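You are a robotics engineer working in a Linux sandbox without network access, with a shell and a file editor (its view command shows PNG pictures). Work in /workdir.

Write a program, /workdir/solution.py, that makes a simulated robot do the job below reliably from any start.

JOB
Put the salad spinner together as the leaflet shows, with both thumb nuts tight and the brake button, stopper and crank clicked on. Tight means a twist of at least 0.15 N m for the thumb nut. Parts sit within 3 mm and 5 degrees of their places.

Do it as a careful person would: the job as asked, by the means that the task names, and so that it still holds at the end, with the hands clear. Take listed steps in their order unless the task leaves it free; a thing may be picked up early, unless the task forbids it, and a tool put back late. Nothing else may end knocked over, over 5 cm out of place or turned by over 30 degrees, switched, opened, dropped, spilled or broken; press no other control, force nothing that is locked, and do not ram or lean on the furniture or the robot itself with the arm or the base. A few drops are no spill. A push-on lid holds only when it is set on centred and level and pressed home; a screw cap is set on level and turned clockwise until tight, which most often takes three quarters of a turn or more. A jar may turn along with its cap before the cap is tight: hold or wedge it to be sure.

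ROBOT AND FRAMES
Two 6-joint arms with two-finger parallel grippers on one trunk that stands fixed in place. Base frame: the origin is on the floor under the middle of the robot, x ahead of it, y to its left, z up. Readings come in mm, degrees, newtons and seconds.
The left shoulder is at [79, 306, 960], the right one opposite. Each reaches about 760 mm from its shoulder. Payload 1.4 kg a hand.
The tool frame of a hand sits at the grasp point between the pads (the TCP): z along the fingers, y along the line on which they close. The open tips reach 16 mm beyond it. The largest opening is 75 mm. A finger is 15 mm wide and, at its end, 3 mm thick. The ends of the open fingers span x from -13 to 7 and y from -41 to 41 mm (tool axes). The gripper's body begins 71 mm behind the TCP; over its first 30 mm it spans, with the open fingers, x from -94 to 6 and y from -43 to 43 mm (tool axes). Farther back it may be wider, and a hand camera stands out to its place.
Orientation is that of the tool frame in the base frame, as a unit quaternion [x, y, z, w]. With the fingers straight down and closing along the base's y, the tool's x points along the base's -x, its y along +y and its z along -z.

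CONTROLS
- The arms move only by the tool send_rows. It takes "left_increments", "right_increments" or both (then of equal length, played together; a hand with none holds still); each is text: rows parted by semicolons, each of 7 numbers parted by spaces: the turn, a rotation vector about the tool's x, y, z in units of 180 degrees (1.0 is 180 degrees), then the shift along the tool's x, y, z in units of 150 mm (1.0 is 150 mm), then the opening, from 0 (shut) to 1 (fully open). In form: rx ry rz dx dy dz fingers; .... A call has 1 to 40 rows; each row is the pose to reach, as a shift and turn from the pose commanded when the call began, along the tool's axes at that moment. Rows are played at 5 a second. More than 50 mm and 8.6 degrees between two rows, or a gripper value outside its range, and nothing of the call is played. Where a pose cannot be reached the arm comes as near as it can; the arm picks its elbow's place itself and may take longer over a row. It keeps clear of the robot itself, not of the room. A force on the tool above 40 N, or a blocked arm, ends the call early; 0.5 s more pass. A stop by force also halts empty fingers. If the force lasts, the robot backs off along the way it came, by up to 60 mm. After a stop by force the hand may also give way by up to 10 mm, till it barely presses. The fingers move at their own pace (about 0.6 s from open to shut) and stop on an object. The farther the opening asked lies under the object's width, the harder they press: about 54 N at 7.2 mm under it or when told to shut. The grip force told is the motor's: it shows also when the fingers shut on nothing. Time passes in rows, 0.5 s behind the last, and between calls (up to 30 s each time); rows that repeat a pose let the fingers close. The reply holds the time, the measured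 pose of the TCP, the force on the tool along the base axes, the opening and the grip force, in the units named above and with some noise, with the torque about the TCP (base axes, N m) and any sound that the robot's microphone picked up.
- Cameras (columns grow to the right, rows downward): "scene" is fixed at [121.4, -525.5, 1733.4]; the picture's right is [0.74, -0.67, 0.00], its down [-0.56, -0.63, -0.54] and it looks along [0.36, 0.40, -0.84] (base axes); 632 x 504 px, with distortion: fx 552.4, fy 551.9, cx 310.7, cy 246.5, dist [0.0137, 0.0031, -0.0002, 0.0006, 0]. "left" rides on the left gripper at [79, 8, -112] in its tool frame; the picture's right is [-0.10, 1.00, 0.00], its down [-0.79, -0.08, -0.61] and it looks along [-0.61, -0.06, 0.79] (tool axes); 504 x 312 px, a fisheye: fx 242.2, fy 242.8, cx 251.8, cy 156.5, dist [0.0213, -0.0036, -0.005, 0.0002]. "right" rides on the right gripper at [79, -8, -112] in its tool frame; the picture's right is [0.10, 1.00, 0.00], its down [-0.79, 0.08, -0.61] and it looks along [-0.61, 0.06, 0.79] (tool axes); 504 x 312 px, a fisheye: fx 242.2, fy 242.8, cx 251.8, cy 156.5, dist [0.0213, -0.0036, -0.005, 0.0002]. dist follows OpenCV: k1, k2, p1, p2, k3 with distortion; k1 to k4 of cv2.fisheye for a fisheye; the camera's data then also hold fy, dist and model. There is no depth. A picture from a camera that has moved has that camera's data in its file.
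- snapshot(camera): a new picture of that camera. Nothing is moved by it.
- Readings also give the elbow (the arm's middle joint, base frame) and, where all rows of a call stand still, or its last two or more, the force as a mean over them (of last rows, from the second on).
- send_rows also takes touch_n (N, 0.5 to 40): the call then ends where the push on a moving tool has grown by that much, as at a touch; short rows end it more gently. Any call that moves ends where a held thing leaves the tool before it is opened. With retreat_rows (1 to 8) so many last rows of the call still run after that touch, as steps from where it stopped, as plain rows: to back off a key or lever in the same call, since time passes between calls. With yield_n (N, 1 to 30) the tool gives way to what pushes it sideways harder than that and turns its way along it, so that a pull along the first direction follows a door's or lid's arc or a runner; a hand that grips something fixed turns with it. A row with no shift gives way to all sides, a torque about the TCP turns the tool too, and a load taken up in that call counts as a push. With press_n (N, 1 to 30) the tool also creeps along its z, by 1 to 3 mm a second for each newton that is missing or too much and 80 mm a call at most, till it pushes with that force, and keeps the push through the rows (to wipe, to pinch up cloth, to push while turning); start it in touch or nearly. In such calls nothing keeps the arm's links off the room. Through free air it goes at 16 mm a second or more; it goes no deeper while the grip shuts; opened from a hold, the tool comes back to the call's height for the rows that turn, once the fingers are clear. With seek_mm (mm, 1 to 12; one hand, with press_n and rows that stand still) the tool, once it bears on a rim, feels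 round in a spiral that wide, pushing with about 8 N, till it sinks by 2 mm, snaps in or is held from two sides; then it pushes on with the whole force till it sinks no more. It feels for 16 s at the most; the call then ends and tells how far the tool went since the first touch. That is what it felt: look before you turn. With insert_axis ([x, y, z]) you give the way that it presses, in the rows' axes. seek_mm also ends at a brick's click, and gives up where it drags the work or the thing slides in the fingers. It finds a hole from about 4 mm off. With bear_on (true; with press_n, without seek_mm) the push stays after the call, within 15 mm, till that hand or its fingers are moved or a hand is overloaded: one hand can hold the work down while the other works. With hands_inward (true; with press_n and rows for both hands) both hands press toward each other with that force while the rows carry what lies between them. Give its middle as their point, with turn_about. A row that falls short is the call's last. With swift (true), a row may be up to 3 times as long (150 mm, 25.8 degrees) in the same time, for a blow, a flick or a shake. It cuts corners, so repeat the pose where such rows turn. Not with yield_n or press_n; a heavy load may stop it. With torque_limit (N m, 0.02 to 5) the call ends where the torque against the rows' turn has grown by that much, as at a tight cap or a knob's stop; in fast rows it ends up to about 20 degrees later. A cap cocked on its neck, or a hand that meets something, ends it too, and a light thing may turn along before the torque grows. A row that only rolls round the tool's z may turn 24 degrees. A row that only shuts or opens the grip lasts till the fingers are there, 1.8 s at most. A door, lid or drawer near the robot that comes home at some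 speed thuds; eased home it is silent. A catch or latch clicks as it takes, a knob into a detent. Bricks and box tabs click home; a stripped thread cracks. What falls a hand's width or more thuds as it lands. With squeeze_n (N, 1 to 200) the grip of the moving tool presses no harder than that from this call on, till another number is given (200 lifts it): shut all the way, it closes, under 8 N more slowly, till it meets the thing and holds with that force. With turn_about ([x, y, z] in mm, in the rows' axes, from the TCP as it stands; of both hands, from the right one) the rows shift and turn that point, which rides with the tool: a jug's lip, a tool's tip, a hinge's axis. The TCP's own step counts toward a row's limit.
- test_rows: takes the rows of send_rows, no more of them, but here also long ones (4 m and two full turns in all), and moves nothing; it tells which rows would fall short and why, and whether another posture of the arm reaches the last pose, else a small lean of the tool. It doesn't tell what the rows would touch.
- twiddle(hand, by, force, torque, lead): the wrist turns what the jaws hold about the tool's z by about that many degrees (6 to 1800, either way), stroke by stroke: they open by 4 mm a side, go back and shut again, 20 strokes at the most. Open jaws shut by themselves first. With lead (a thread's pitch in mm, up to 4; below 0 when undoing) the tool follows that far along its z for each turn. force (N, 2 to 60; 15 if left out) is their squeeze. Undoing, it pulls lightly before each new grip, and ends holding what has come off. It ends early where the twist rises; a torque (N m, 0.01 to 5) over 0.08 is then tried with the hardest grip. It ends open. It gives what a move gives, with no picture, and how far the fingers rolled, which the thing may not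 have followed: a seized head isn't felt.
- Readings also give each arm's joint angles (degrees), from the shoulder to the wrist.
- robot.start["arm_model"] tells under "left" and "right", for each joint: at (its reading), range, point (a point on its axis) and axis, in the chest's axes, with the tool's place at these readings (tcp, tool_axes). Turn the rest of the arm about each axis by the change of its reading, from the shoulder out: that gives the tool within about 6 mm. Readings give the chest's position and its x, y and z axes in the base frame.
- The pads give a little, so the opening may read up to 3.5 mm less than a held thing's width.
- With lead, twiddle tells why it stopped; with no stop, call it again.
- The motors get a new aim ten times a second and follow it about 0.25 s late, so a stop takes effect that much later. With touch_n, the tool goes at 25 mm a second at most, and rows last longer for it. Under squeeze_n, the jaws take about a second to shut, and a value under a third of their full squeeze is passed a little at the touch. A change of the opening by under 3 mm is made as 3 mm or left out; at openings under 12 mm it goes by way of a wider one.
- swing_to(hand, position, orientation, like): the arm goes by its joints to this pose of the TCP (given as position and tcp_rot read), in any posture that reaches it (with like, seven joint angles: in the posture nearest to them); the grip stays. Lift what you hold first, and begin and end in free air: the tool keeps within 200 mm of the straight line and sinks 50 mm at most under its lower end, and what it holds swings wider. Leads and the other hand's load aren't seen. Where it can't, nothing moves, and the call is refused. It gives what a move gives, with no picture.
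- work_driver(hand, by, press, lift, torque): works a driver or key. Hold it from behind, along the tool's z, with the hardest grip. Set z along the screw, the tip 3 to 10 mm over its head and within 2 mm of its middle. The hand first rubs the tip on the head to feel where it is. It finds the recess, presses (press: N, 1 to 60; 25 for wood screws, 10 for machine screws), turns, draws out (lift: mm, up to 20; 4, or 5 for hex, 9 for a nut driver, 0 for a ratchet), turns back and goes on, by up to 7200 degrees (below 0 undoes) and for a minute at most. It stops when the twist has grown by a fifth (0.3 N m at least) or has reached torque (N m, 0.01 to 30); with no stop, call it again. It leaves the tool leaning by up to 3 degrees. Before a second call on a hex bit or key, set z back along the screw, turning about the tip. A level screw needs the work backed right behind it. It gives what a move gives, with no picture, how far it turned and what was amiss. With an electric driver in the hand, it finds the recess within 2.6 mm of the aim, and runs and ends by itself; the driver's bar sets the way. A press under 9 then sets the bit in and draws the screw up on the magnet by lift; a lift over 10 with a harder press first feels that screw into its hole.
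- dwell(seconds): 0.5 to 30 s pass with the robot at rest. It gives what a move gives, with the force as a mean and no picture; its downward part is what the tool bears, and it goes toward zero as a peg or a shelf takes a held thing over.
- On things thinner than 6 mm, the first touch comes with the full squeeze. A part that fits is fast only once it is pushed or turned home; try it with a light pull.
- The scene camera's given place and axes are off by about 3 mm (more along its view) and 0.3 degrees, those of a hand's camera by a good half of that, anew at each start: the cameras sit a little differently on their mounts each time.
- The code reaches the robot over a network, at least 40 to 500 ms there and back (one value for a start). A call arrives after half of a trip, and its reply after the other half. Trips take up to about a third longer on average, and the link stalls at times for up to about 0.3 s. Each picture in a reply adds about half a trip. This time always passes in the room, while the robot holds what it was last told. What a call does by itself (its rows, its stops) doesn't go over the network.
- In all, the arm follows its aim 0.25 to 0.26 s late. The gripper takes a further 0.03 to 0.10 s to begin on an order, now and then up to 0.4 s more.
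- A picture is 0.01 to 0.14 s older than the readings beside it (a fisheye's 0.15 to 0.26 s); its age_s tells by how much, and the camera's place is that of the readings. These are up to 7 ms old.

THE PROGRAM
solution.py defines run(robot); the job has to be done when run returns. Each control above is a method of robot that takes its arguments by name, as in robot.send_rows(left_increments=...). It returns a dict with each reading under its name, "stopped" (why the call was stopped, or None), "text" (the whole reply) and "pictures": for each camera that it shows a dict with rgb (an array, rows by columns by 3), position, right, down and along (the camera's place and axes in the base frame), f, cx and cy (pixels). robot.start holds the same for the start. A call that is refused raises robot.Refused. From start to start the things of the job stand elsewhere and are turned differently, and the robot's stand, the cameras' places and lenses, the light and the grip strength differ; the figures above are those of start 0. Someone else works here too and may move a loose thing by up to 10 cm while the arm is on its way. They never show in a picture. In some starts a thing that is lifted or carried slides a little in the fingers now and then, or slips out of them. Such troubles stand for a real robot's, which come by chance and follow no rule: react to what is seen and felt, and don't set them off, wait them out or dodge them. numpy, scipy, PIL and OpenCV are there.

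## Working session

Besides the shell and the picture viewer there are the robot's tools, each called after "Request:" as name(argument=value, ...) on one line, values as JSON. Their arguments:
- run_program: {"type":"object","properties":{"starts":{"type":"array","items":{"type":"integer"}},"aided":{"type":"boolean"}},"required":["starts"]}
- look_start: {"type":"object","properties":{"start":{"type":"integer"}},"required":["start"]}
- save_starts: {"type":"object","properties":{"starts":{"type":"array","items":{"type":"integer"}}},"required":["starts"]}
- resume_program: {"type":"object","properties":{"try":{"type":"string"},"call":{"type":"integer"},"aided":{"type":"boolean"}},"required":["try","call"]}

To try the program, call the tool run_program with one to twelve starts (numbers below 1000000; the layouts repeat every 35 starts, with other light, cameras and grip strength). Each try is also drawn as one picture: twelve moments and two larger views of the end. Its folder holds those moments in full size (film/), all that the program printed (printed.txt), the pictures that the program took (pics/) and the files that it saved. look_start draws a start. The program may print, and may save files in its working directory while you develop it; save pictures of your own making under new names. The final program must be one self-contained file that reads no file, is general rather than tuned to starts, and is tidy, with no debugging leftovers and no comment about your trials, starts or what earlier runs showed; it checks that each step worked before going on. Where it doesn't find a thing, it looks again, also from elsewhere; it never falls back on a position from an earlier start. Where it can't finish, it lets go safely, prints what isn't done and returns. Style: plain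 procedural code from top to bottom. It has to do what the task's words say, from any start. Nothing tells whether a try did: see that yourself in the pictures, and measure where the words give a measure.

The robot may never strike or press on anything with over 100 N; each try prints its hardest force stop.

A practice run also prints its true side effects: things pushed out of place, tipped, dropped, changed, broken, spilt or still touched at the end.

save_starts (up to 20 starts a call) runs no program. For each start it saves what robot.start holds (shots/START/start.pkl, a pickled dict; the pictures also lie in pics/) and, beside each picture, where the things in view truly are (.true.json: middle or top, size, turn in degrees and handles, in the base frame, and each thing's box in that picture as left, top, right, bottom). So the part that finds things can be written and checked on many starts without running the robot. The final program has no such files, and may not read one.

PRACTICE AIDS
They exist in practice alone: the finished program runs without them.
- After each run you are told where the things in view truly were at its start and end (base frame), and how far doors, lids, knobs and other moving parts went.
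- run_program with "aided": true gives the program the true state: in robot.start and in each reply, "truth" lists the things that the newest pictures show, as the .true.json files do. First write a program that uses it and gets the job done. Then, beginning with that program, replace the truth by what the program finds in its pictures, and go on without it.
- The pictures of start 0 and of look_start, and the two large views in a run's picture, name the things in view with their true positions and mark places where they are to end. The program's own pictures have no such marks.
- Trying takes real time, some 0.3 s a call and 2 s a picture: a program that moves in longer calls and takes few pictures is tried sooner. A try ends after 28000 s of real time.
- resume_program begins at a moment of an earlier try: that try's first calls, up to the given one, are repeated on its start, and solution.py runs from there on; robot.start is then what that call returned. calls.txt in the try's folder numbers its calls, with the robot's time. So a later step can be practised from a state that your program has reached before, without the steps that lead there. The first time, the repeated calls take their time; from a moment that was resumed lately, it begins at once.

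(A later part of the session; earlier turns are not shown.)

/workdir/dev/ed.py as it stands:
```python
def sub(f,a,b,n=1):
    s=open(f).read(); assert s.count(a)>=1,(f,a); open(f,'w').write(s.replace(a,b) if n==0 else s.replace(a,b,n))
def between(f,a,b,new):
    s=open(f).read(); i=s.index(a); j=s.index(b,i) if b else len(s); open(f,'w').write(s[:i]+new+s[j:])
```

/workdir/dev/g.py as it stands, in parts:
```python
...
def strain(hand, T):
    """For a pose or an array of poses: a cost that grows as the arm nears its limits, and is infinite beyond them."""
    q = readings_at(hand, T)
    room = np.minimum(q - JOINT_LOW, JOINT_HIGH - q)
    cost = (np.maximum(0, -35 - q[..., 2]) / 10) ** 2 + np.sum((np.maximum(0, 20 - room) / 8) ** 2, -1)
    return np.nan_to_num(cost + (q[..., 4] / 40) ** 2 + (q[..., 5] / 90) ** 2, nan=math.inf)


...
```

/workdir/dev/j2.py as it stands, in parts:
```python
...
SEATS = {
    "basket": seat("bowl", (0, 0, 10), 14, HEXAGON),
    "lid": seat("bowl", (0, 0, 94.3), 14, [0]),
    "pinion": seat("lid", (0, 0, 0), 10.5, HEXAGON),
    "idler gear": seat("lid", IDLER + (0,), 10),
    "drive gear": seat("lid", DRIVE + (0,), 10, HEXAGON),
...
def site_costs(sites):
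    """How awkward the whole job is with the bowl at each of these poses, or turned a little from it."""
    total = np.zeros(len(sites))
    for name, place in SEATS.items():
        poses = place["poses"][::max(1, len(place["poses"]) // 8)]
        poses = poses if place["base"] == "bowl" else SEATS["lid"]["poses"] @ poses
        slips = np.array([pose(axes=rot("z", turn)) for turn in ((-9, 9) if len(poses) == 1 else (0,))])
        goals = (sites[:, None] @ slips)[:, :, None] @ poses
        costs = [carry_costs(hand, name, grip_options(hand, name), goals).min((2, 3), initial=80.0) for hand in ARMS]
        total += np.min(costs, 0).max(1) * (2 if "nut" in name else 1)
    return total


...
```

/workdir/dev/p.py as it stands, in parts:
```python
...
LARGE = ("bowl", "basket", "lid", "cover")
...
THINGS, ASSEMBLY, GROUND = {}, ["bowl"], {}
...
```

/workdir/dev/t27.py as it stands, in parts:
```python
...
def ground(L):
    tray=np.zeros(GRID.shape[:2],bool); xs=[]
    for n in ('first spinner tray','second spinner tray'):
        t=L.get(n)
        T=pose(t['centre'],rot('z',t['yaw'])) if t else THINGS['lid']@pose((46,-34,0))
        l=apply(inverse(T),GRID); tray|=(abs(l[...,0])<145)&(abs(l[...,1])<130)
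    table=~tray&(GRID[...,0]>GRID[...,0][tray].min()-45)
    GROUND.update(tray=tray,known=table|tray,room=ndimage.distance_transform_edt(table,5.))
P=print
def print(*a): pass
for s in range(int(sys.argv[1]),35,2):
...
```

```bash
cd /workdir/dev; sed -i 's/room=ndimage.distance_transform_edt(table,5.))/room=ndimage.distance_transform_edt(table,5.),front=min(THINGS["bowl"][0, 3], sorted(T[0, 3] for T in THINGS.values())[1]))/' t27.py; (python3 t27.py 0 > /tmp/e.txt & python3 t27.py 1 > /tmp/o.txt; wait); sort -n /tmp/e.txt /tmp/o.txt | sed 's/  */ /g'
```

```text
 0 457 -137 178 n 6 now 201 best 132 -> 470 -100 -135 r 1/13 2s 4/32 4/24 4/32 R10/40 4/32 e10/24 3/24(r180/10) 1/16(r180/ 2) 4/24 2/24 0/8 7/40
plan basket left cost 0.2 grip [ 0. 0. 55.] q [ 5. 40. -1. -39. -0. -0.] [-49. 43. -8. -35. -0. 7.] tilt 0
plan basket left cost 0.3 grip [ 0. 0. 55.] q [ 3. 44. -10. -42. -0. -0.] [-40. 44. -11. -41. 0. 1.] tilt 8
plan basket left cost 0.3 grip [ 0. 0. 55.] q [ 4. 43. -7. -43. 2. 14.] [-42. 41. -5. -44. -0. -3.] tilt 8
plan basket left cost 0.3 grip [ 0. 0. 55.] q [ 4. 50. -21. -38. 0. 0.] [-42. 47. -16. -39. -0. -0.] tilt 8
plan basket left cost 0.3 grip [ 0. 0. 55.] q [ 5. 44. -9. -42. -2. -14.] [-45. 48. -18. -38. 1. 10.] tilt 8
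plan basket left cost 0.3 grip [ 0. 0. 55.] q [ -1. 45. -12. -42. -0. -0.] [-43. 44. -10. -41. 2. 13.] tilt 8
plan basket left cost 0.3 grip [ 0. 0. 55.] q [ -5. 38. 1. -47. -0. -0.] [-50. 41. -5. -43. -2. -13.] tilt 8
plan basket left cost 0.3 grip [ 0. 0. 55.] q [ -6. 39. -0. -46. 2. 14.] [-50. 47. -17. -39. -0. -2.] tilt 8
plan basket left cost 0.3 grip [ 0. 0. 55.] q [ 11. 43. -8. -43. -2. -14.] [-44. 44. -10. -41. 1. 8.] tilt 8
plan basket left cost 0.3 grip [ 0. 0. 55.] q [-10. 29. 16. -53. 2. 14.] [-58. 43. -9. -42. -2. -14.] tilt 8
plan basket left cost 0.3 grip [ 0. 0. 55.] q [-11. 35. 5. -49. 0. 0.] [-55. 45. -13. -40. 0. 1.] tilt 8
plan basket left cost 0.3 grip [ 0. 0. 55.] q [-14. 32. 12. -51. 2. 14.] [-59. 46. -16. -39. -0. -0.] tilt 8
plan basket left cost 0.4 grip [ 0. 0. 55.] q [ 7. 35. 6. -49. 0. 0.] [-46. 49. -20. -37. 1. 6.] tilt 8
plan basket left cost 0.5 grip [ 0. 0. 55.] q [ 6. 41. -4. -45. 0. 0.] [-41. 50. -22. -36. 1. 6.] tilt 8
plan basket left cost 0.5 grip [ 0. 0. 55.] q [ -7. 46. -13. -41. -0. -0.] [-48. 50. -23. -36. -1. -4.] tilt 8
plan basket left cost 0.9 grip [ 0. 0. 55.] q [ 10. 53. -26. -35. -2. -14.] [-39. 47. -17. -38. 0. 2.] tilt 8
plan basket left cost 1.0 grip [ 0. 0. 55.] q [ 3. 53. -27. -35. -0. -0.] [-39. 47. -17. -38. 0. 0.] tilt 8
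plan basket left cost 1.0 grip [ 0. 0. 55.] q [ 5. 49. -19. -47. 0. 0.] [-39. 43. -10. -50. 1. 4.] tilt 16
plan basket left cost 1.0 grip [ 0. 0. 55.] q [ -1. 49. -18. -47. -0. -0.] [-41. 42. -8. -50. 3. 10.] tilt 16
plan basket left cost 1.0 grip [ 0. 0. 55.] q [ -2. 47. -14. -48. 0. 0.] [-41. 42. -8. -50. 3. 11.] tilt 16
plan basket left cost 1.1 grip [ 0. 0. 55.] q [ 2. 42. -6. -52. -4. -15.] [-46. 45. -13. -48. 0. 2.] tilt 16
plan basket left cost 1.1 grip [ 0. 0. 55.] q [-14. 35. 6. -57. -4. -15.] [-54. 50. -22. -44. 3. 10.] tilt 16
plan basket left cost 1.2 grip [ 0. 0. 55.] q [ 8. 52. -25. -44. 0. 0.] [-35. 40. -5. -52. -1. -2.] tilt 16
plan basket left cost 1.3 grip [ 0. 0. 55.] q [ 1. 53. -25. -43. 4. 15.] [-44. 47. -16. -47. -2. -7.] tilt 16
plan basket left cost 1.3 grip [ 0. 0. 55.] q [ 7. 53. -26. -43. -0. -0.] [-32. 42. -7. -51. 2. 7.] tilt 16
plan basket left cost 1.6 grip [ 0. 0. 55.] q [ 6. 54. -27. -42. -4. -15.] [-34. 44. -11. -49. 3. 10.] tilt 16
plan basket left cost 1.8 grip [ 0. 0. 55.] q [ 5. 55. -29. -42. -0. -0.] [-36. 47. -16. -47. -1. -2.] tilt 16
plan basket left cost 2.3 grip [ 0. 0. 55.] q [ -9. 47. -13. -58. -0. 0.] [-48. 48. -16. -55. 5. 11.] tilt 24
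plan basket left cost 2.3 grip [ 0. 0. 55.] q [ 12. 49. -18. -55. -6. -15.] [-28. 31. 12. -67. 3. 6.] tilt 24
plan basket left cost 2.4 grip [ 0. 0. 55.] q [ -4. 46. -12. -57. -6. -15.] [-43. 51. -22. -53. 3. 6.] tilt 24
plan basket left cost 2.4 grip [ 0. 0. 55.] q [ 12. 51. -21. -54. -6. -15.] [-35. 38. 2. -62. 6. 15.] tilt 24
plan basket left cost 2.4 grip [ 0. 0. 55.] q [ 12. 52. -23. -52. -6. -15.] [-29. 37. 3. -64. 3. 8.] tilt 24
plan basket left cost 4.1 grip [ 0. 0. 55.] q [ 4. 50. -16. -66. 0. 0.] [-40. 48. -14. -65. -8. -13.] tilt 32
plan basket left cost 4.4 grip [ 0. 0. 55.] q [-11. 55. -25. -62. 0. 0.] [-43. 54. -26. -60. -5. -9.] tilt 32
plan basket left cost 7.0 grip [ 0. 0. 55.] q [-13. 30. 23. -91. -11. -14.] [-48. 58. -30. -67. 9. 10.] tilt 40
plan bowl left cost 0.4 grip [14.5 82.23 74. ] q [-27. 45. -14. -37. -8. 34.] [-32. 35. 4. -41. -10. 8.] tilt 10
plan bowl left cost 0.6 grip [83.5 0. 74. ] q [-25. 46. -16. -42. -6. 26.] [-29. 52. -28. -30. -12. -15.] tilt 13
plan bowl left cost 1.1 grip [41.75 72.31 74. ] q [-26. 52. -27. -38. 2. 62.] [-19. 46. -16. -39. -9. 6.] tilt 13
plan bowl left cost 3.2 grip [63.96 53.67 74. ] q [-33. 36. 1. -45. 17. 98.] [-20. 48. -20. -41. -13. -12.] tilt 19
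plan bowl left cost 3.2 grip [78.46 28.56 74. ] q [-31. 30. 11. -53. 5. 74.] [-22. 54. -30. -31. -10. -2.] tilt 13
plan bowl left cost 3.3 grip [63.96 53.67 74. ] q [-18. 52. -26. -38. -0. 52.] [-14. 53. -30. -28. -12. -20.] tilt 13
plan bowl left cost 3.6 grip [-41.75 -72.31 74. ] q [-35. 45. -15. -40. -8. -92.] [-45. 55. -33. -28. 12. 14.] tilt 13
plan bowl left cost 7.0 grip [14.5 82.23 74. ] q [-30. 50. -23. -34. 25. 96.] [-15. 55. -32. -36. -23. -35.] tilt 26
plan bowl left cost 8.2 grip [-78.46 -28.56 74. ] q [-17. 43. -11. -45. -3. 39.] [-21. 47. -18. -37. -10. -3.] tilt 13
plan bowl right cost 0.3 grip [-78.46 28.56 74. ] q [ 47. 46. -16. -35. -9. 24.] [ 56. 47. -17. -33. -10. 14.] tilt 10
plan bowl right cost 0.4 grip [-41.75 72.31 74. ] q [ 43. 45. -14. -32. -10. 5.] [ 59. 38. -1. -37. -10. 1.] tilt 10
plan bowl right cost 0.4 grip [83.5 0. 74. ] q [ 6. 41. -6. -36. 10. -3.] [ 29. 34. 6. -37. 10. 16.] tilt 10
plan bowl right cost 0.5 grip [ 78.46 -28.56 74. ] q [ 20. 23. 23. -54. 7. -46.] [ 30. 43. -10. -32. 10. 10.] tilt 10
plan bowl right cost 0.6 grip [ 41.75 -72.31 74. ] q [ 37. 44. -12. -38. -11. -8.] [ 39. 30. 11. -54. -3. 37.] tilt 13
plan bowl right cost 0.6 grip [-41.75 -72.31 74. ] q [ 35. 51. -25. -39. -3. 38.] [ 46. 46. -17. -38. -10. 0.] tilt 13
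plan bowl right cost 0.7 grip [ 78.46 -28.56 74. ] q [ 11. 28. 16. -48. 9. -27.] [ 30. 41. -7. -30. 9. 26.] tilt 10
plan bowl right cost 0.7 grip [-41.75 -72.31 74. ] q [ 31. 42. -8. -45. -5. 28.] [ 47. 44. -13. -36. -12. -16.] tilt 13
plan bowl right cost 1.0 grip [-14.5 82.23 74. ] q [ 2. 38. -1. -37. 10. 0.] [ 26. 31. 11. -40. 10. 15.] tilt 10
plan bowl right cost 1.1 grip [ 78.46 -28.56 74. ] q [ 24. 42. -9. -46. 2. -43.] [ 32. 47. -19. -35. 11. 7.] tilt 13
plan bowl right cost 1.2 grip [ 63.96 -53.67 74. ] q [ 26. 33. 6. -52. -3. -65.] [ 30. 49. -22. -35. 11. 4.] tilt 13
plan bowl right cost 1.3 grip [-78.46 -28.56 74. ] q [ 47. 52. -27. -28. -12. -23.] [ 50. 25. 19. -57. 2. 61.] tilt 13
plan bowl right cost 1.5 grip [ 78.46 -28.56 74. ] q [ 44. 45. -14. -34. -10. 12.] [ 56. 42. -9. -34. -10. -1.] tilt 10
plan bowl right cost 1.7 grip [-63.96 -53.67 74. ] q [ 47. 43. -11. -35. -10. 9.] [ 60. 43. -9. -36. -10. 10.] tilt 10
plan bowl right cost 2.0 grip [83.5 0. 74. ] q [ 30. 42. -9. -41. 7. -48.] [ 29. 49. -20. -29. 10. 1.] tilt 10
plan bowl right cost 2.1 grip [-78.46 28.56 74. ] q [ 13. 9. 41. -63. -1. -58.] [ 27. 48. -20. -24. 12. 58.] tilt 13
plan bowl right cost 2.6 grip [ 63.96 -53.67 74. ] q [ 23. 43. -11. -45. -3. -64.] [ 29. 54. -31. -30. 11. 5.] tilt 13
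plan bowl right cost 4.7 grip [-14.5 82.23 74. ] q [ 36. 41. -8. -39. -18. -104.] [ 17. 55. -33. -33. 15. 20.] tilt 19
plan bowl right cost 5.0 grip [ 41.75 -72.31 74. ] q [ 38. 31. 9. -51. 8. 88.] [ 52. 49. -21. -32. -12. -21.] tilt 13
plan bowl right cost 5.4 grip [83.5 0. 74. ] q [ 33. 40. -6. -44. -9. -96.] [ 28. 51. -25. -34. 10. 0.] tilt 13
plan button right cost 0.0 grip [0. 0. 9.] q [-23. 37. 16. -53. -0. -0.] [ 44. 28. 6. -33. -0. -1.] tilt 0
plan button right cost 0.1 grip [0. 0. 9.] q [-26. 35. 20. -55. -0. 0.] [ 41. 35. -6. -29. -0. -6.] tilt 0
plan button right cost 0.1 grip [0. 0. 9.] q [-31. 28. 33. -61. -0. -0.] [ 49. 24. 11. -35. -0. -24.] tilt 0
plan button right cost 0.2 grip [0. 0. 9.] q [ -7. 26. 36. -62. -0. 0.] [ 55. 34. -4. -30. -0. -29.] tilt 0
plan button right cost 0.2 grip [0. 0. 9.] q [-29. 31. 27. -58. -0. -0.] [ 59. 27. 7. -34. -0. 27.] tilt 0
plan button right cost 0.3 grip [0. 0. 9.] q [ 1. 30. 28. -66. -0. -0.] [ 46. 39. -13. -34. -1. -9.] tilt 8
plan button right cost 0.3 grip [0. 0. 9.] q [ -4. 31. 26. -65. 0. 0.] [ 42. 32. -2. -38. -0. -0.] tilt 8
plan button right cost 0.3 grip [0. 0. 9.] q [ -6. 36. 17. -61. -0. 0.] [ 32. 34. -5. -37. 2. 12.] tilt 8
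plan button right cost 0.3 grip [0. 0. 9.] q [ -7. 29. 31. -60. -0. -0.] [ 46. 38. -12. -27. -0. -12.] tilt 0
plan button right cost 0.3 grip [0. 0. 9.] q [-10. 27. 34. -61. -0. 0.] [ 50. 35. -6. -29. -0. -35.] tilt 0
plan button right cost 0.3 grip [0. 0. 9.] q [-12. 33. 22. -63. -0. 0.] [ 45. 38. -12. -34. 0. 2.] tilt 8
plan button right cost 0.3 grip [0. 0. 9.] q [-18. 35. 19. -62. 0. 0.] [ 45. 38. -12. -34. 0. 1.] tilt 8
plan button right cost 0.3 grip [0. 0. 9.] q [-21. 31. 26. -65. -0. 0.] [ 34. 42. -19. -31. -2. -12.] tilt 8
plan button right cost 0.3 grip [0. 0. 9.] q [-29. 34. 21. -63. 0. 0.] [ 32. 34. -6. -37. 0. 2.] tilt 8
plan button right cost 0.4 grip [0. 0. 9.] q [ 0. 42. 5. -56. -0. -0.] [ 38. 46. -25. -29. -1. -7.] tilt 8
plan button right cost 0.4 grip [0. 0. 9.] q [ 4. 28. 32. -67. -0. -0.] [ 50. 41. -17. -32. -2. -12.] tilt 8
plan button right cost 0.4 grip [0. 0. 9.] q [ -4. 29. 30. -66. 0. 0.] [ 52. 45. -23. -29. 2. 17.] tilt 8
plan button right cost 0.4 grip [0. 0. 9.] q [-10. 33. 22. -63. -0. -0.] [ 48. 45. -23. -29. -2. -14.] tilt 8
plan button right cost 0.5 grip [0. 0. 9.] q [ -9. 28. 30. -67. -0. -0.] [ 52. 41. -18. -31. -4. -29.] tilt 8
plan button right cost 0.5 grip [0. 0. 9.] q [-13. 28. 30. -67. -0. -0.] [ 52. 45. -23. -29. 3. 21.] tilt 8
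plan button right cost 1.0 grip [0. 0. 9.] q [ 5. 39. 11. -66. -0. 0.] [ 44. 41. -17. -40. 0. 1.] tilt 16
plan button right cost 1.0 grip [0. 0. 9.] q [ -0. 23. 39. -78. 0. 0.] [ 34. 40. -15. -41. 1. 4.] tilt 16
plan button right cost 1.0 grip [0. 0. 9.] q [ -4. 42. 6. -64. 0. 0.] [ 44. 41. -17. -40. -0. -1.] tilt 16
plan button right cost 1.0 grip [0. 0. 9.] q [ -6. 25. 37. -77. 0. 0.] [ 44. 43. -20. -39. 2. 7.] tilt 16
plan button right cost 1.0 grip [0. 0. 9.] q [-20. 35. 18. -62. -0. 0.] [ 35. 49. -31. -26. 1. 4.] tilt 8
plan button right cost 1.1 grip [0. 0. 9.] q [ -0. 40. 11. -66. 0. 0.] [ 47. 47. -28. -35. 1. 4.] tilt 16
plan button right cost 1.1 grip [0. 0. 9.] q [-32. 36. 17. -69. 0. 0.] [ 26. 42. -19. -39. 4. 15.] tilt 16
plan button right cost 1.2 grip [0. 0. 9.] q [ -1. 29. 29. -74. -0. -0.] [ 48. 47. -27. -35. 6. 22.] tilt 16
plan button right cost 1.4 grip [0. 0. 9.] q [ -0. 34. 21. -71. 0. 0.] [ 46. 49. -31. -34. 3. 12.] tilt 16
plan button right cost 1.4 grip [0. 0. 9.] q [-13. 41. 9. -65. -0. 0.] [ 36. 49. -31. -34. 2. 7.] tilt 16
plan button right cost 2.3 grip [0. 0. 9.] q [ 1. 34. 23. -81. -0. -0.] [ 49. 44. -20. -48. -1. -3.] tilt 24
plan button right cost 2.3 grip [0. 0. 9.] q [ -6. 31. 27. -83. -0. -0.] [ 30. 48. -28. -44. 3. 6.] tilt 24
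plan button right cost 2.3 grip [0. 0. 9.] q [-17. 37. 17. -78. -0. -0.] [ 28. 42. -18. -48. -3. -7.] tilt 24
plan button right cost 4.0 grip [0. 0. 9.] q [ 6. 23. 46. -100. -0. -0.] [ 43. 47. -23. -56. 1. 1.] tilt 32
plan button right cost 4.3 grip [0. 0. 9.] q [ 1. 32. 29. -93. 0. 0.] [ 48. 48. -25. -55. -1. -1.] tilt 32
plan cover left cost 0.9 grip [20. 0. 5.] q [-31. 44. 4. -52. -7. -56.] [-56. 45. -21. -32. 2. 11.] tilt 8
plan cover left cost 1.2 grip [20. 0. 5.] q [-22. 43. 6. -49. -0. -66.] [-45. 42. -16. -27. -0. 30.] tilt 0
plan cover left cost 1.2 grip [20. 0. 5.] q [-25. 48. -4. -47. -7. -66.] [-48. 43. -17. -34. 2. 18.] tilt 8
plan cover left cost 1.2 grip [35. 0. 5.] q [-18. 52. -12. -43. -7. -68.] [-41. 46. -23. -31. 1. 11.] tilt 8
plan cover left cost 1.3 grip [20. 0. 5.] q [-20. 53. -15. -42. -8. -70.] [-45. 46. -23. -31. -2. -14.] tilt 8
plan cover left cost 1.3 grip [20. 0. 5.] q [-31. 48. -4. -48. -7. -60.] [-52. 46. -23. -30. 5. 37.] tilt 8
plan cover left cost 1.5 grip [20. 0. 5.] q [ -9. 46. -2. -47. -8. -78.] [-45. 46. -23. -31. -2. -14.] tilt 8
plan cover left cost 10.4 grip [-12. -44. 1.5] q [-23. 64. -33. -53. 8. 19.] [-43. 49. -25. -48. -1. -2.] tilt 24
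plan cover left cost 2.0 grip [20. 0. 5.] q [-16. 57. -22. -37. -8. -78.] [-37. 50. -31. -27. 3. 22.] tilt 8
plan cover left cost 2.1 grip [20. 0. 5.] q [ -9. 55. -18. -39. -8. -79.] [-40. 50. -31. -27. -3. -19.] tilt 8
plan cover left cost 2.2 grip [20. 0. 5.] q [-18. 49. -7. -44. -8. -75.] [-38. 46. -23. -31. 3. 23.] tilt 8
plan cover left cost 2.4 grip [20. 0. 5.] q [-15. 50. -9. -44. -8. -73.] [-49. 46. -23. -27. -7. -63.] tilt 8
plan cover left cost 2.4 grip [20. 0. 5.] q [-26. 50. -8. -45. -7. -64.] [-45. 44. -20. -27. 8. 75.] tilt 8
plan cover left cost 2.4 grip [35. 0. 5.] q [-13. 47. -2. -49. -15. -72.] [-39. 48. -26. -36. 8. 31.] tilt 16
plan cover left cost 2.4 grip [35. 0. 5.] q [-20. 61. -28. -33. -0. -69.] [-32. 46. -21. -25. -0. 77.] tilt 0
plan cover left cost 2.5 grip [20. 0. 5.] q [-35. 47. -2. -49. -7. -56.] [-64. 42. -16. -27. -8. -86.] tilt 8
plan cover left cost 2.5 grip [35. 0. 5.] q [-14. 40. 10. -54. -15. -75.] [-45. 47. -24. -37. 7. 27.] tilt 16
plan cover left cost 2.6 grip [20. 0. 5.] q [-10. 60. -29. -35. -16. -80.] [-40. 46. -23. -37. -8. -29.] tilt 16
plan cover left cost 2.6 grip [35. 0. 5.] q [-19. 61. -30. -36. -15. -73.] [-38. 48. -27. -34. 10. 37.] tilt 16
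plan cover left cost 2.7 grip [20. 0. 5.] q [-15. 63. -34. -34. -15. -74.] [-40. 45. -21. -37. 10. 38.] tilt 16
plan cover left cost 3.1 grip [20. 0. 5.] q [ -3. 63. -32. -31. -0. 93.] [-32. 46. -21. -25. -0. 77.] tilt 0
plan cover left cost 3.1 grip [20. 0. 5.] q [ -7. 65. -38. -30. -16. -80.] [-31. 44. -19. -39. 8. 30.] tilt 16
plan cover left cost 3.3 grip [20. 0. 5.] q [ -9. 64. -36. -30. -16. -82.] [-32. 47. -25. -33. 12. 46.] tilt 16
plan cover left cost 3.7 grip [20. 0. 5.] q [-12. 56. -20. -34. 8. 104.] [-46. 48. -26. -28. 6. 46.] tilt 8
plan cover left cost 4.6 grip [20. 0. 5.] q [ -3. 66. -37. -29. -8. 91.] [-41. 51. -28. -23. 8. -94.] tilt 8
plan cover left cost 6.1 grip [20. 0. 5.] q [ -4. 69. -46. -25. -16. -84.] [-26. 39. -12. -40. 10. 40.] tilt 16
plan cover left cost 6.5 grip [20. 0. 5.] q [ -3. 69. -46. -24. -16. -87.] [-32. 47. -25. -33. 12. 46.] tilt 16
plan cover left cost 6.8 grip [35. 0. 5.] q [-20. 55. -16. -39. -0. 110.] [-47. 49. -26. -23. -0. 32.] tilt 0
plan cover left cost 8.6 grip [-12. -44. 1.5] q [-28. 47. -1. -53. 4. 28.] [-52. 48. -26. -30. -3. -23.] tilt 8
plan cover left cost 9.2 grip [-12. -44. 1.5] q [-22. 55. -17. -53. 5. 18.] [-48. 43. -16. -42. 5. 17.] tilt 16
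plan cover left cost 9.3 grip [-12. -44. 1.5] q [-18. 54. -15. -54. 5. 19.] [-44. 47. -24. -37. 8. 28.] tilt 16
plan cover left cost 9.3 grip [35. 0. 5.] q [-11. 69. -45. -24. -0. 104.] [-45. 54. -37. -18. -0. -49.] tilt 0
plan cover left cost 9.5 grip [-12. -44. 1.5] q [ -1. 61. -29. -40. 0. 1.] [-31. 42. -16. -29. 8. 76.] tilt 8
plan cover left cost 9.9 grip [-12. -44. 1.5] q [ -8. 60. -27. -49. 2. 6.] [-38. 53. -35. -33. -6. -21.] tilt 16
plan cover right cost 14.5 grip [-12. -44. 1.5] q [ 44. 67. -39. -47. -15. -37.] [ 26. 25. 14. -61. -10. -24.] tilt 24
plan crank right cost 0.3 grip [0. 0. 3.] q [-15. 59. -25. -42. -0. -0.] [ 39. 34. -7. -35. 0. 1.] tilt 8
< truncated lines 137-354 >
...nd nut right cost 0.3 grip [ 0. 0. 18.] q [-14. 43. 1. -53. -0. -0.] [ 47. 31. -3. -36. -0. -3.] tilt 8
plan second nut right cost 0.3 grip [ 0. 0. 18.] q [-14. 46. -5. -50. -0. -0.] [ 45. 40. -18. -30. -0. -2.] tilt 8
plan second nut right cost 0.3 grip [ 0. 0. 18.] q [-16. 36. 14. -58. 0. 0.] [ 38. 36. -12. -33. -0. -2.] tilt 8
plan second nut right cost 0.3 grip [ 0. 0. 18.] q [-17. 44. 0. -52. -0. 0.] [ 48. 37. -13. -32. -1. -7.] tilt 8
plan second nut right cost 0.3 grip [ 0. 0. 18.] q [-21. 46. -4. -50. -0. -0.] [ 40. 40. -17. -31. -0. -3.] tilt 8
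plan second nut right cost 0.3 grip [ 0. 0. 18.] q [-22. 40. 7. -55. 0. 0.] [ 46. 32. -5. -35. -1. -6.] tilt 8
plan second nut right cost 0.3 grip [ 0. 0. 18.] q [-23. 46. -5. -50. 0. 0.] [ 37. 38. -14. -32. 0. 0.] tilt 8
plan second nut right cost 0.3 grip [ 0. 0. 18.] q [-24. 42. 4. -54. -0. 0.] [ 47. 31. -3. -36. -0. -0.] tilt 8
plan second nut right cost 0.3 grip [ 0. 0. 18.] q [-25. 52. -15. -45. 0. 0.] [ 37. 38. -14. -32. 0. 2.] tilt 8
plan second nut right cost 0.3 grip [ 0. 0. 18.] q [-29. 51. -13. -46. 0. 0.] [ 39. 34. -8. -34. 1. 6.] tilt 8
plan second nut right cost 0.3 grip [ 0. 0. 18.] q [-34. 52. -16. -44. 0. 0.] [ 41. 29. 1. -37. 0. 3.] tilt 8
plan second nut right cost 0.4 grip [ 0. 0. 18.] q [-11. 53. -17. -44. -0. -0.] [ 44. 42. -21. -29. 0. 3.] tilt 8
plan second nut right cost 0.4 grip [ 0. 0. 18.] q [-18. 42. 4. -54. -0. -0.] [ 36. 42. -21. -29. 1. 7.] tilt 8
plan second nut right cost 0.6 grip [ 0. 0. 18.] q [-24. 62. -35. -35. -0. -0.] [ 37. 42. -20. -29. -1. -5.] tilt 8
plan second nut right cost 0.6 grip [ 0. 0. 18.] q [-30. 46. -4. -50. 0. 0.] [ 42. 45. -26. -27. 0. 0.] tilt 8
plan second nut right cost 1.0 grip [ 0. 0. 18.] q [-16. 31. 24. -71. 0. 0.] [ 42. 38. -15. -40. -1. -5.] tilt 16
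plan second nut right cost 1.0 grip [ 0. 0. 18.] q [-16. 42. 3. -61. -0. 0.] [ 33. 40. -17. -39. 0. 1.] tilt 16
plan second nut right cost 1.0 grip [ 0. 0. 18.] q [-26. 57. -25. -48. -0. 0.] [ 32. 37. -13. -40. -2. -6.] tilt 16
plan second nut right cost 1.0 grip [ 0. 0. 18.] q [-37. 64. -39. -33. 2. 14.] [ 24. 36. -11. -33. -0. -3.] tilt 8
plan second nut right cost 1.1 grip [ 0. 0. 18.] q [ -7. 50. -12. -54. 0. 0.] [ 37. 46. -28. -34. -1. -4.] tilt 16
plan second nut right cost 1.1 grip [ 0. 0. 18.] q [-15. 55. -20. -51. -0. -0.] [ 37. 46. -28. -34. -1. -4.] tilt 16
plan second nut right cost 1.2 grip [ 0. 0. 18.] q [-13. 49. -9. -56. 0. 0.] [ 40. 47. -29. -33. -0. -0.] tilt 16
plan second nut right cost 1.2 grip [ 0. 0. 18.] q [-17. 49. -9. -56. -0. -0.] [ 36. 46. -29. -34. 2. 5.] tilt 16
plan second nut right cost 1.9 grip [ 0. 0. 18.] q [-12. 46. -4. -58. 0. 0.] [ 34. 49. -34. -32. 0. 0.] tilt 16
plan second nut right cost 2.3 grip [ 0. 0. 18.] q [ -7. 35. 17. -77. 0. -0.] [ 48. 44. -23. -45. -1. -2.] tilt 24
plan second nut right cost 2.3 grip [ 0. 0. 18.] q [ -8. 49. -8. -65. -0. 0.] [ 44. 43. -22. -45. -3. -6.] tilt 24
plan second nut right cost 2.4 grip [ 0. 0. 18.] q [-10. 43. 3. -70. -0. -0.] [ 43. 47. -29. -42. -3. -7.] tilt 24
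plan spring left cost 6.0 grip [ 0. 0. 15.] q [-51. 64. -34. -29. 8. -82.] [-17. 39. -11. -26. -8. 73.] tilt 8
plan spring right cost 0.0 grip [ 0. 0. 15.] q [ -6. 23. 41. -63. -0. -0.] [ 44. 28. 6. -34. -0. 1.] tilt 0
plan spring right cost 0.0 grip [ 0. 0. 15.] q [ 11. 47. -3. -44. -0. -0.] [ 52. 25. 10. -35. -0. 0.] tilt 0
plan spring right cost 0.1 grip [ 0. 0. 15.] q [ 8. 21. 43. -64. -0. 0.] [ 42. 35. -6. -29. -0. 2.] tilt 0
plan spring right cost 0.1 grip [ 0. 0. 15.] q [ 20. 25. 35. -60. -0. 0.] [ 59. 35. -6. -29. -0. 6.] tilt 0
plan spring right cost 0.3 grip [ 0. 0. 15.] q [ 11. 44. 2. -54. -0. -0.] [ 34. 42. -19. -31. 1. 6.] tilt 8
plan spring right cost 0.3 grip [ 0. 0. 15.] q [ 13. 17. 48. -73. -0. -0.] [ 51. 45. -23. -30. 1. 5.] tilt 8
plan spring right cost 0.3 grip [ 0. 0. 15.] q [ 16. 40. 8. -57. -0. -0.] [ 45. 38. -12. -34. 0. 1.] tilt 8
plan spring right cost 0.3 grip [ 0. 0. 15.] q [ 21. 50. -10. -49. -0. -0.] [ 42. 32. -1. -38. 0. 3.] tilt 8
plan spring right cost 0.3 grip [ 0. 0. 15.] q [ 25. 47. -5. -51. 0. 0.] [ 53. 42. -18. -32. 0. 2.] tilt 8
plan spring right cost 0.3 grip [ 0. 0. 15.] q [ 27. 21. 42. -71. -0. -0.] [ 46. 39. -13. -34. 1. 5.] tilt 8
plan spring right cost 0.4 grip [ 0. 0. 15.] q [ 13. 40. 8. -56. -0. -0.] [ 39. 46. -25. -29. 1. 7.] tilt 8
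plan spring right cost 0.5 grip [ 0. 0. 15.] q [ 27. 60. -29. -38. 4. 29.] [ 51. 45. -23. -30. -0. -1.] tilt 8
plan spring right cost 0.6 grip [ 0. 0. 15.] q [ 14. 13. 54. -73. 5. 41.] [ 32. 34. -5. -37. -1. -6.] tilt 8
plan spring right cost 0.6 grip [ 0. 0. 15.] q [ 28. 12. 56. -73. 5. 41.] [ 54. 29. 3. -40. 1. 5.] tilt 8
plan spring right cost 0.8 grip [ 0. 0. 15.] q [ 18. 24. 41. -57. 2. -11.] [ 64. 30. 4. -29. -6. 45.] tilt 8
plan spring right cost 1.0 grip [ 0. 0. 15.] q [ 4. 23. 39. -78. 0. -0.] [ 26. 42. -19. -40. 0. 1.] tilt 16
plan spring right cost 1.0 grip [ 0. 0. 15.] q [ 19. 19. 46. -66. -0. -66.] [ 47. 39. -12. -27. -0. -3.] tilt 0
plan spring right cost 1.0 grip [ 0. 0. 15.] q [ 29. 34. 19. -70. 0. 0.] [ 44. 41. -17. -40. 1. 2.] tilt 16
plan spring right cost 1.1 grip [ 0. 0. 15.] q [ 16. 38. 13. -67. -0. -0.] [ 47. 47. -28. -36. 2. 7.] tilt 16
plan spring right cost 1.2 grip [ 0. 0. 15.] q [ 21. 54. -17. -51. 8. 29.] [ 34. 40. -15. -41. -1. -3.] tilt 16
plan spring right cost 1.3 grip [ 0. 0. 15.] q [ 14. 36. 17. -69. 0. 0.] [ 36. 49. -31. -34. 1. 3.] tilt 16
plan spring right cost 1.3 grip [ 0. 0. 15.] q [ 16. 31. 24. -71. -0. 0.] [ 46. 49. -31. -34. -1. -3.] tilt 16
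plan spring right cost 2.3 grip [ 0. 0. 15.] q [ 14. 25. 37. -86. 0. 0.] [ 31. 48. -28. -44. -3. -7.] tilt 24
plan spring right cost 2.3 grip [ 0. 0. 15.] q [ 16. 59. -26. -57. 0. 0.] [ 45. 24. 12. -60. 2. 4.] tilt 24
plan spring right cost 2.3 grip [ 0. 0. 15.] q [ 23. 57. -23. -58. 6. 15.] [ 44. 35. -5. -54. 0. 1.] tilt 24
plan spring right cost 23.5 grip [ 0. 0. 15.] q [ 34. 19. 57. -115. 12. 15.] [ 51. 16. 29. -85. -4. -5.] tilt 40
plan spring right cost 4.0 grip [ 0. 0. 15.] q [ 11. 68. -43. -48. 6. 15.] [ 28. 42. -18. -49. -2. -4.] tilt 24
plan spring right cost 4.5 grip [ 0. 0. 15.] q [ 29. 23. 43. -93. 18. 31.] [ 49. 31. 3. -67. 0. 1.] tilt 32
plan spring right cost 5.0 grip [ 0. 0. 15.] q [ 17. 22. 44. -87. 25. 48.] [ 32. 14. 28. -74. 1. 2.] tilt 32
plan spring right cost 7.5 grip [ 0. 0. 15.] q [ 12. 19. 57. -115. 12. 15.] [ 37. 21. 22. -83. -5. -6.] tilt 40
plan spring right cost 7.5 grip [ 0. 0. 15.] q [ 34. 25. 46. -110. 12. 15.] [ 42. 40. -8. -72. 5. 6.] tilt 40
plan spring right cost 7.7 grip [ 0. 0. 15.] q [ 31. 21. 54. -113. 12. 15.] [ 49. 19. 26. -85. -3. -3.] tilt 40
plan spring right cost 7.9 grip [ 0. 0. 15.] q [ 27. 31. 34. -99. 22. 30.] [ 44. 23. 20. -83. -1. -1.] tilt 40
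plan spring right cost 8.4 grip [ 0. 0. 15.] q [ 30. 40. 18. -92. 22. 29.] [ 48. 31. 7. -78. 4. 5.] tilt 40
plan stopper right cost 0.0 grip [ 0. 0. 10.] q [-13. 39. 12. -51. -0. -0.] [ 40. 35. -4. -31. -0. -10.] tilt 0
plan stopper right cost 0.0 grip [ 0. 0. 10.] q [-21. 30. 28. -58. -0. 0.] [ 38. 30. 3. -34. -0. -3.] tilt 0
plan stopper right cost 0.0 grip [ 0. 0. 10.] q [-22. 38. 14. -52. -0. 0.] [ 40. 35. -4. -31. -0. -6.] tilt 0
plan stopper right cost 0.0 grip [ 0. 0. 10.] q [-37. 37. 17. -53. -0. 0.] [ 38. 17. 23. -40. -0. -6.] tilt 0
plan stopper right cost 0.0 grip [ 0. 0. 10.] q [-40. 33. 23. -56. -0. 0.] [ 35. 25. 11. -36. -0. 11.] tilt 0
plan stopper right cost 0.1 grip [ 0. 0. 10.] q [-19. 28. 33. -61. -0. 0.] [ 41. 33. -1. -32. -0. 3.] tilt 0
plan stopper right cost 0.1 grip [ 0. 0. 10.] q [-36. 48. -4. -44. -0. -0.] [ 47. 29. 5. -34. -0. 10.] tilt 0
plan stopper right cost 0.1 grip [ 0. 0. 10.] q [-38. 57. -21. -36. -0. -0.] [ 17. 39. -11. -28. -0. -12.] tilt 0
plan stopper right cost 0.2 grip [ 0. 0. 10.] q [-18. 31. 27. -58. -0. -0.] [ 34. 39. -11. -28. -0. 19.] tilt 0
plan stopper right cost 0.3 grip [ 0. 0. 10.] q [ -7. 27. 33. -67. -0. -0.] [ 36. 42. -16. -33. 1. 6.] tilt 8
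plan stopper right cost 0.3 grip [ 0. 0. 10.] q [ -8. 41. 7. -56. 0. 0.] [ 38. 36. -8. -37. -0. -3.] tilt 8
plan stopper right cost 0.3 grip [ 0. 0. 10.] q [-10. 28. 30. -67. -0. 0.] [ 47. 41. -15. -34. -1. -4.] tilt 8
plan stopper right cost 0.3 grip [ 0. 0. 10.] q [-10. 36. 16. -61. -0. -0.] [ 40. 36. -8. -37. 1. 7.] tilt 8
plan stopper right cost 0.3 grip [ 0. 0. 10.] q [-16. 33. 21. -63. 0. 0.] [ 48. 28. 6. -42. 1. 10.] tilt 8
plan stopper right cost 0.3 grip [ 0. 0. 10.] q [-19. 30. 27. -65. -0. -0.] [ 39. 34. -4. -38. 0. 3.] tilt 8
plan stopper right cost 0.3 grip [ 0. 0. 10.] q [-21. 57. -21. -36. -0. 0.] [ 31. 39. -12. -28. -0. -26.] tilt 0
plan stopper right cost 0.3 grip [ 0. 0. 10.] q [-24. 51. -12. -47. -0. 0.] [ 32. 35. -5. -38. 2. 11.] tilt 8
plan stopper right cost 0.3 grip [ 0. 0. 10.] q [-29. 39. 11. -58. -0. -0.] [ 38. 25. 11. -43. 1. 9.] tilt 8
plan stopper right cost 0.3 grip [ 0. 0. 10.] q [-30. 35. 18. -61. 0. 0.] [ 48. 42. -16. -33. -1. -5.] tilt 8
plan stopper right cost 0.3 grip [ 0. 0. 10.] q [-31. 34. 20. -62. -0. -0.] [ 33. 38. -10. -36. 0. 0.] tilt 8
plan stopper right cost 0.4 grip [ 0. 0. 10.] q [ -9. 29. 30. -66. -0. -0.] [ 33. 44. -21. -31. 3. 23.] tilt 8
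plan stopper right cost 0.4 grip [ 0. 0. 10.] q [-14. 44. 2. -54. 0. 0.] [ 37. 44. -20. -32. -1. -8.] tilt 8
plan stopper right cost 0.4 grip [ 0. 0. 10.] q [-19. 35. 18. -61. 0. 0.] [ 35. 46. -24. -30. 1. 5.] tilt 8
plan stopper right cost 0.5 grip [ 0. 0. 10.] q [-21. 36. 17. -61. -0. -0.] [ 31. 47. -26. -29. -3. -22.] tilt 8
plan stopper right cost 0.5 grip [ 0. 0. 10.] q [-25. 40. 10. -58. 0. 0.] [ 31. 47. -26. -29. -3. -22.] tilt 8
plan stopper right cost 1.0 grip [ 0. 0. 10.] q [ -3. 31. 25. -72. -0. -0.] [ 49. 41. -15. -42. 0. 1.] tilt 16
plan stopper right cost 1.0 grip [ 0. 0. 10.] q [-14. 26. 33. -76. 0. 0.] [ 36. 46. -25. -38. 3. 11.] tilt 16
plan stopper right cost 1.7 grip [ 0. 0. 10.] q [ -6. 44. 3. -62. 0. -0.] [ 38. 52. -34. -34. 0. 1.] tilt 16
plan stopper right cost 1.7 grip [ 0. 0. 10.] q [-14. 32. 23. -72. -0. 0.] [ 36. 51. -33. -34. 4. 14.] tilt 16
plan stopper right cost 2.3 grip [ 0. 0. 10.] q [ -3. 35. 21. -79. -0. -0.] [ 35. 49. -28. -45. -5. -12.] tilt 24
plan stopper right cost 2.4 grip [ 0. 0. 10.] q [-11. 38. 15. -77. 0. 0.] [ 35. 49. -28. -45. -6. -13.] tilt 24
plan stopper right cost 2.9 grip [ 0. 0. 10.] q [ -8. 34. 22. -80. -0. -0.] [ 38. 50. -31. -39. -15. -36.] tilt 24
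plan stopper right cost 3.7 grip [ 0. 0. 10.] q [ -8. 32. 26. -82. -0. -0.] [ 34. 54. -38. -41. 2. 4.] tilt 24
plan stopper right cost 5.3 grip [ 0. 0. 10.] q [ -7. 31. 32. -94. -0. -0.] [ 42. 53. -34. -47. -17. -30.] tilt 32
 1 435 47 -107 n15 now 33 best 9 -> 370 0 -60 r 2/10 4s 0/8 0/8 0/8 2/8 1/16 1/8 1/16(l180/ 2) 0/8(r180/ 2) 0/8 0/8 0/0 1/16
 2 555 -17 66 n15 now 228 best 36 -> 450 40 15 l 1/13 4s 2/16 5/32 1/8 3/16 2/16 3/16 3/24(l180/ 2) 1/16(r180/10) 8/40 1/16 2/24 6/40
 3 432 -77 -74 n15 now 36 best 8 -> 370 0 -60 r 2/10 4s 0/8 0/8 0/8 3/8 1/16 1/8 1/16(l180/ 2) 0/8(r180/ 2) 0/8 0/8 0/0 1/16
 4 406 -34 86 n 5 now 27 best 26 2s 1/16 2/0 1/16 5/16 0/8 9/0 1/8(r180/ 2) 1/16(r180/ 2) 5/32 0/8 2/16 2/24
 5 493 -5 -89 n15 now 58 best 15 -> 370 20 -30 r 1/13 4s 0/8 0/8 0/8 3/8 1/16 1/8 1/16(l180/ 2) 0/8(r180/ 2) 0/8 0/8 0/8 1/16
 6 423 9 -70 n13 now 24 best 19 3s 1/16 1/16 1/8 2/16 2/24 3/16 2/24(l180/10) 0/8(r180/ 2) 1/16 1/16 0/8 4/32
 7 542 -24 -91 n15 now 81 best 14 -> 410 20 -15 r 3/13 4s 1/8 0/8 0/8 1/8 1/16 2/8 2/24(l180/ 2) 0/8(r180/ 2) 8/40 0/8 0/8 2/24
 8 530 -144 -92 n15 now 275 best 35 -> 410 -80 -120 r 1/13 4s 2/24 1/8 2/24 R10/40 3/24 e9/16 1/16(r180/ 2) 0/8(r180/ 2) 8/40 1/8 0/8 3/24
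 9 408 -106 -85 n15 now 36 best 6 -> 310 -60 -15 r 1/10 4s 0/8 0/0 0/8 2/8 1/16 1/8 0/8(r180/ 2) 0/0(r180/ 2) 0/0 0/0 0/0 0/8
10 518 32 115 n15 now 166 best 36 -> 450 40 15 l 3/19 4s 2/24 3/24 1/8 3/16 2/16 6/16 3/24(l180/ 2) 1/16(r180/10) 1/16 1/16 2/24 6/32
11 482 -17 -88 n15 now 49 best 11 -> 390 20 -15 r 1/13 5s 0/8 0/8 0/8 1/8 1/16 2/8 1/16(l180/ 2) 0/8(r180/ 2) 24/40 0/8 0/8 1/16
12 520 10 -153 n15 now 74 best 14 -> 410 20 -60 r 5/13 4s 1/8 1/16 0/8 2/8 1/16 2/8 2/24(l180/ 2) 0/8(r180/ 2) 4/32 1/16 0/8 2/24
13 437 -22 17 n15 now 96 best 4 -> 310 0 -15 l 0/10 4s 0/0 0/0 0/0 1/0 0/8 1/0 0/8(r180/ 2) 0/0(r180/ 2) 0/0 0/0 0/0 0/8
14 561 -71 -78 n15 now 155 best 50 -> 450 -60 -105 r 1/13 3s 2/24 3/24 3/24 9/32 4/32 e9/16 2/24(r160/18) 1/8(r180/ 2) 1/16 1/16 0/0 6/40
15 465 -9 90 n15 now 40 best 12 -> 390 0 45 l 1/13 4s 0/8 1/0 0/8 2/0 0/8 2/0 0/8(r180/ 2) 0/8(r180/ 2) 0/8 0/8 1/16 2/16
16 417 -64 -87 n15 now 37 best 16 -> 410 0 0 r 1/13 4s 1/16 0/8 0/8 3/16 2/16 3/16 1/16(l180/ 2) 0/8(r180/ 2) 2/24 0/8 1/8 2/24
17 373 -30 -17 n15 now 10 best 6 4s 0/8 0/0 0/8 2/8 2/16 2/16 1/8(r180/ 2) 0/0(r180/ 2) 1/0 0/0 0/0 0/8
18 426 -175 172 n15 now 36 best 7 -> 290 -80 -150 r 1/10 4s 0/8 1/0 1/8 1/0 0/8 3/8 0/8(r180/ 2) 0/0(r180/ 2) 0/0 0/0 INF 1/16
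19 484 -144 -90 n15 now 57 best 42 4s 7/40 1/16 7/40 R7/24 R3/8Re15/24 2/24(r160/18) 1/8(r180/ 2) 1/16 1/16 0/0 5/32
20 445 -103 18 n15 now 54 best 9 -> 350 -40 30 r 0/10 4s 0/8 0/0 0/8 2/0 1/8 2/8 0/8(r180/ 2) 0/0(r180/ 2) 0/0 0/0 0/8 2/24
21 454 -91 165 n15 now 107 best 17 -> 370 -40 165 r 2/10 4s 1/8 2/0 0/8 2/8 0/8 7/0 0/8(r180/ 2) 1/8(r180/ 2) 0/8 0/8 0/8 2/24
22 527 -7 102 n15 now 208 best 47 -> 470 -60 -150 r 5/19 3s 4/32 4/24 3/24 11/40 2/24 e10/16 1/16(r180/10) 1/16(r180/10) 2/24 2/24 0/8 4/32
23 477 -4 -84 n15 now 55 best 14 -> 390 -40 180 r 5/13 4s 1/16 2/8 1/16 4/16 0/8 4/8 0/8(r180/ 2) 1/16(r180/ 2) 1/16 1/16 0/8 1/16
24 407 -1 -7 n15 now 13 best 7 4s 0/8 1/8 0/8 3/16 2/16 2/16 1/16(l180/ 2) 0/8(r180/ 2) 0/8 0/8 0/8 1/16
25 542 -19 -97 n15 now 83 best 33 -> 450 60 0 l 4/13 3s 1/16 4/24 0/8 2/16 2/16 3/16 4/32(l180/ 2) 1/16(r180/10) 1/16 1/16 3/24 5/32
26 436 -146 -87 n15 now 35 best 6 -> 290 -60 -45 r 0/10 4s 0/8 0/0 1/8 1/8 1/16 1/8 0/8(r180/ 2) 0/0(r180/ 2) 1/8 0/0 0/0 1/8
27 574 42 83 n15 now 518 best 48 -> 450 100 15 l 3/13 4s 2/24 4/24 0/8 3/8 1/16 6/16 5/32(l180/ 2) 2/24(l180/ 2) 8/40 2/24 5/32 6/40
28 520 54 -89 n15 now 84 best 26 -> 430 40 -135 l 8/13 4s 1/16 5/32 0/8 2/8 0/8 3/0 2/24(l160/18) 2/24(l180/ 2) 8/40 4/32 1/16 2/24
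29 402 -143 65 n15 now 102 best 22 -> 350 -100 -165 r 2/13 4s 1/16 1/0 1/16 3/8 1/16 e9/8 1/16(r180/ 2) 0/8(r180/ 2) 1/8 0/8 0/0 2/24
30 378 -17 -113 n15 now 15 best 11 3s 0/8 2/16 0/8 2/8 1/16 2/8 1/16(r180/ 2) 0/8(r180/ 2) 2/24 1/16 0/8 2/16
31 592 45 76 n15 now 528 best 136 -> 470 80 -45 l 7/26 3s 2/24 4/32 1/8 5/16 2/24 e9/8 6/40(l180/10) 2/24(l180/ 2) L6/8 4/32 2/16 6/40
32 466 -47 0 n15 now 104 best 17 -> 410 0 0 r 0/10 4s 1/16 0/8 0/8 4/8 2/16 3/16 1/16(l180/ 2) 0/8(r180/ 2) 0/8 0/8 1/8 3/24
33 392 -60 -95 n15 now 28 best 6 -> 330 -20 -30 r 1/10 4s 0/8 0/0 0/8 1/8 1/16 1/8 0/8(r180/ 2) 0/0(r180/ 2) 1/8 0/0 0/0 0/8
34 458 -3 112 n15 now 110 best 31 -> 450 20 45 l 3/13 4s 2/16 4/24 1/16 6/16 1/16 5/8 1/16(l180/ 2) 2/16(r160/18) 0/8 0/8 4/24 4/32
```

```bash
cd /workdir/dev; python3 - <<'EOF'
from ed import *
sub('g.py','''    return np.nan_to_num(cost + (q[..., 4]''','''    cost = cost + (np.maximum(0, 265 - T[..., 0, 3]) / 5) ** 2 * (T[..., 2, 3] < 880)
    return np.nan_to_num(cost + (q[..., 4]''')
sub('j2.py','''    total = np.zeros(len(sites))
    for name, place in SEATS.items():
''','''    total = np.zeros(len(sites))
    for name, place in SEATS.items():
        if name not in LARGE:
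            total += np.maximum(0, 155 - np.linalg.norm((sites - THINGS[name])[:, :2, 3], axis=1)) / 4
''')
EOF
sed -i 's/^def print(\*a): pass/def print(*a,**k): pass/' t27.py; (python3 t27.py 0 > /tmp/e.txt & python3 t27.py 1 > /tmp/o.txt; wait); grep -hv plan /tmp/e.txt /tmp/o.txt | sort -n | sed 's/  */ /g; s/([lr][0-9]*\/ *[0-9]*)//g; s/ n *[0-9]* now//; s/best//' | awk '{printf "%s",$1; for(i=5;i<=NF;i++) if ($i !~ /^[0-3]\/[0-9]+$/ && $i !~ /s$/) printf " %s",$i; printf " ; "}'
```

```text
0 201 132 -> 470 -100 -135 r 4/32 4/24 4/32 R10/40 4/32 e10/24 4/24 7/40 ; 1 35 9 -> 370 0 -60 r ; 2 229 42 -> 450 60 0 l 5/32 4/32 6/40 6/40 ; 3 36 8 -> 370 0 -60 r ; 4 32 30 5/16 9/0 5/32 ; 5 65 15 -> 370 20 -30 r ; 6 24 19 4/32 ; 7 81 19 -> 410 40 0 l ; 8 275 42 -> 410 -80 -120 r R10/40 e9/16 8/40 ; 9 44 7 -> 310 -60 -45 r ; 10 166 36 -> 450 40 15 l 6/16 6/32 ; 11 49 20 -> 390 20 -15 r 24/40 ; 12 74 18 -> 410 40 -45 l 5/19 ; 13 96 5 -> 330 -20 0 r ; 14 155 50 -> 450 -40 -75 r 4/24 4/32 7/32 6/40 ; 15 44 12 -> 390 0 45 l ; 16 37 16 -> 410 0 0 r ; 17 10 6 ; 18 36 8 -> 310 -80 45 r 5/16 ; 19 57 42 7/40 7/40 R7/24 R3/8Re15/24 5/32 ; 20 54 9 -> 350 -40 30 r ; 21 113 17 -> 370 -40 165 r 7/0 ; 22 208 47 -> 470 -60 -150 r 5/19 4/32 4/24 11/40 e10/16 4/32 ; 23 63 14 -> 390 -20 180 r 6/13 4/8 ; 24 13 7 ; 25 83 33 -> 450 60 0 l 4/13 4/24 4/32 5/32 ; 26 42 13 -> 310 -60 -45 r 6/8 ; 27 522 57 -> 450 100 15 l 4/24 6/16 5/32 8/40 5/32 6/40 ; 28 84 33 -> 430 60 -135 l 7/13 6/32 4/32 4/32 ; 29 102 22 -> 350 -100 -165 r e9/8 ; 30 15 11 ; 31 528 144 -> 470 100 -45 l 7/26 4/32 4/8 e9/8 8/40 4/32 5/32 6/40 ; 32 105 17 -> 410 0 0 r 4/8 ; 33 33 9 -> 330 -20 -30 r 4/8 ; 34 110 31 -> 450 20 45 l 4/24 6/16 5/8 4/24 4/32 ; 
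```

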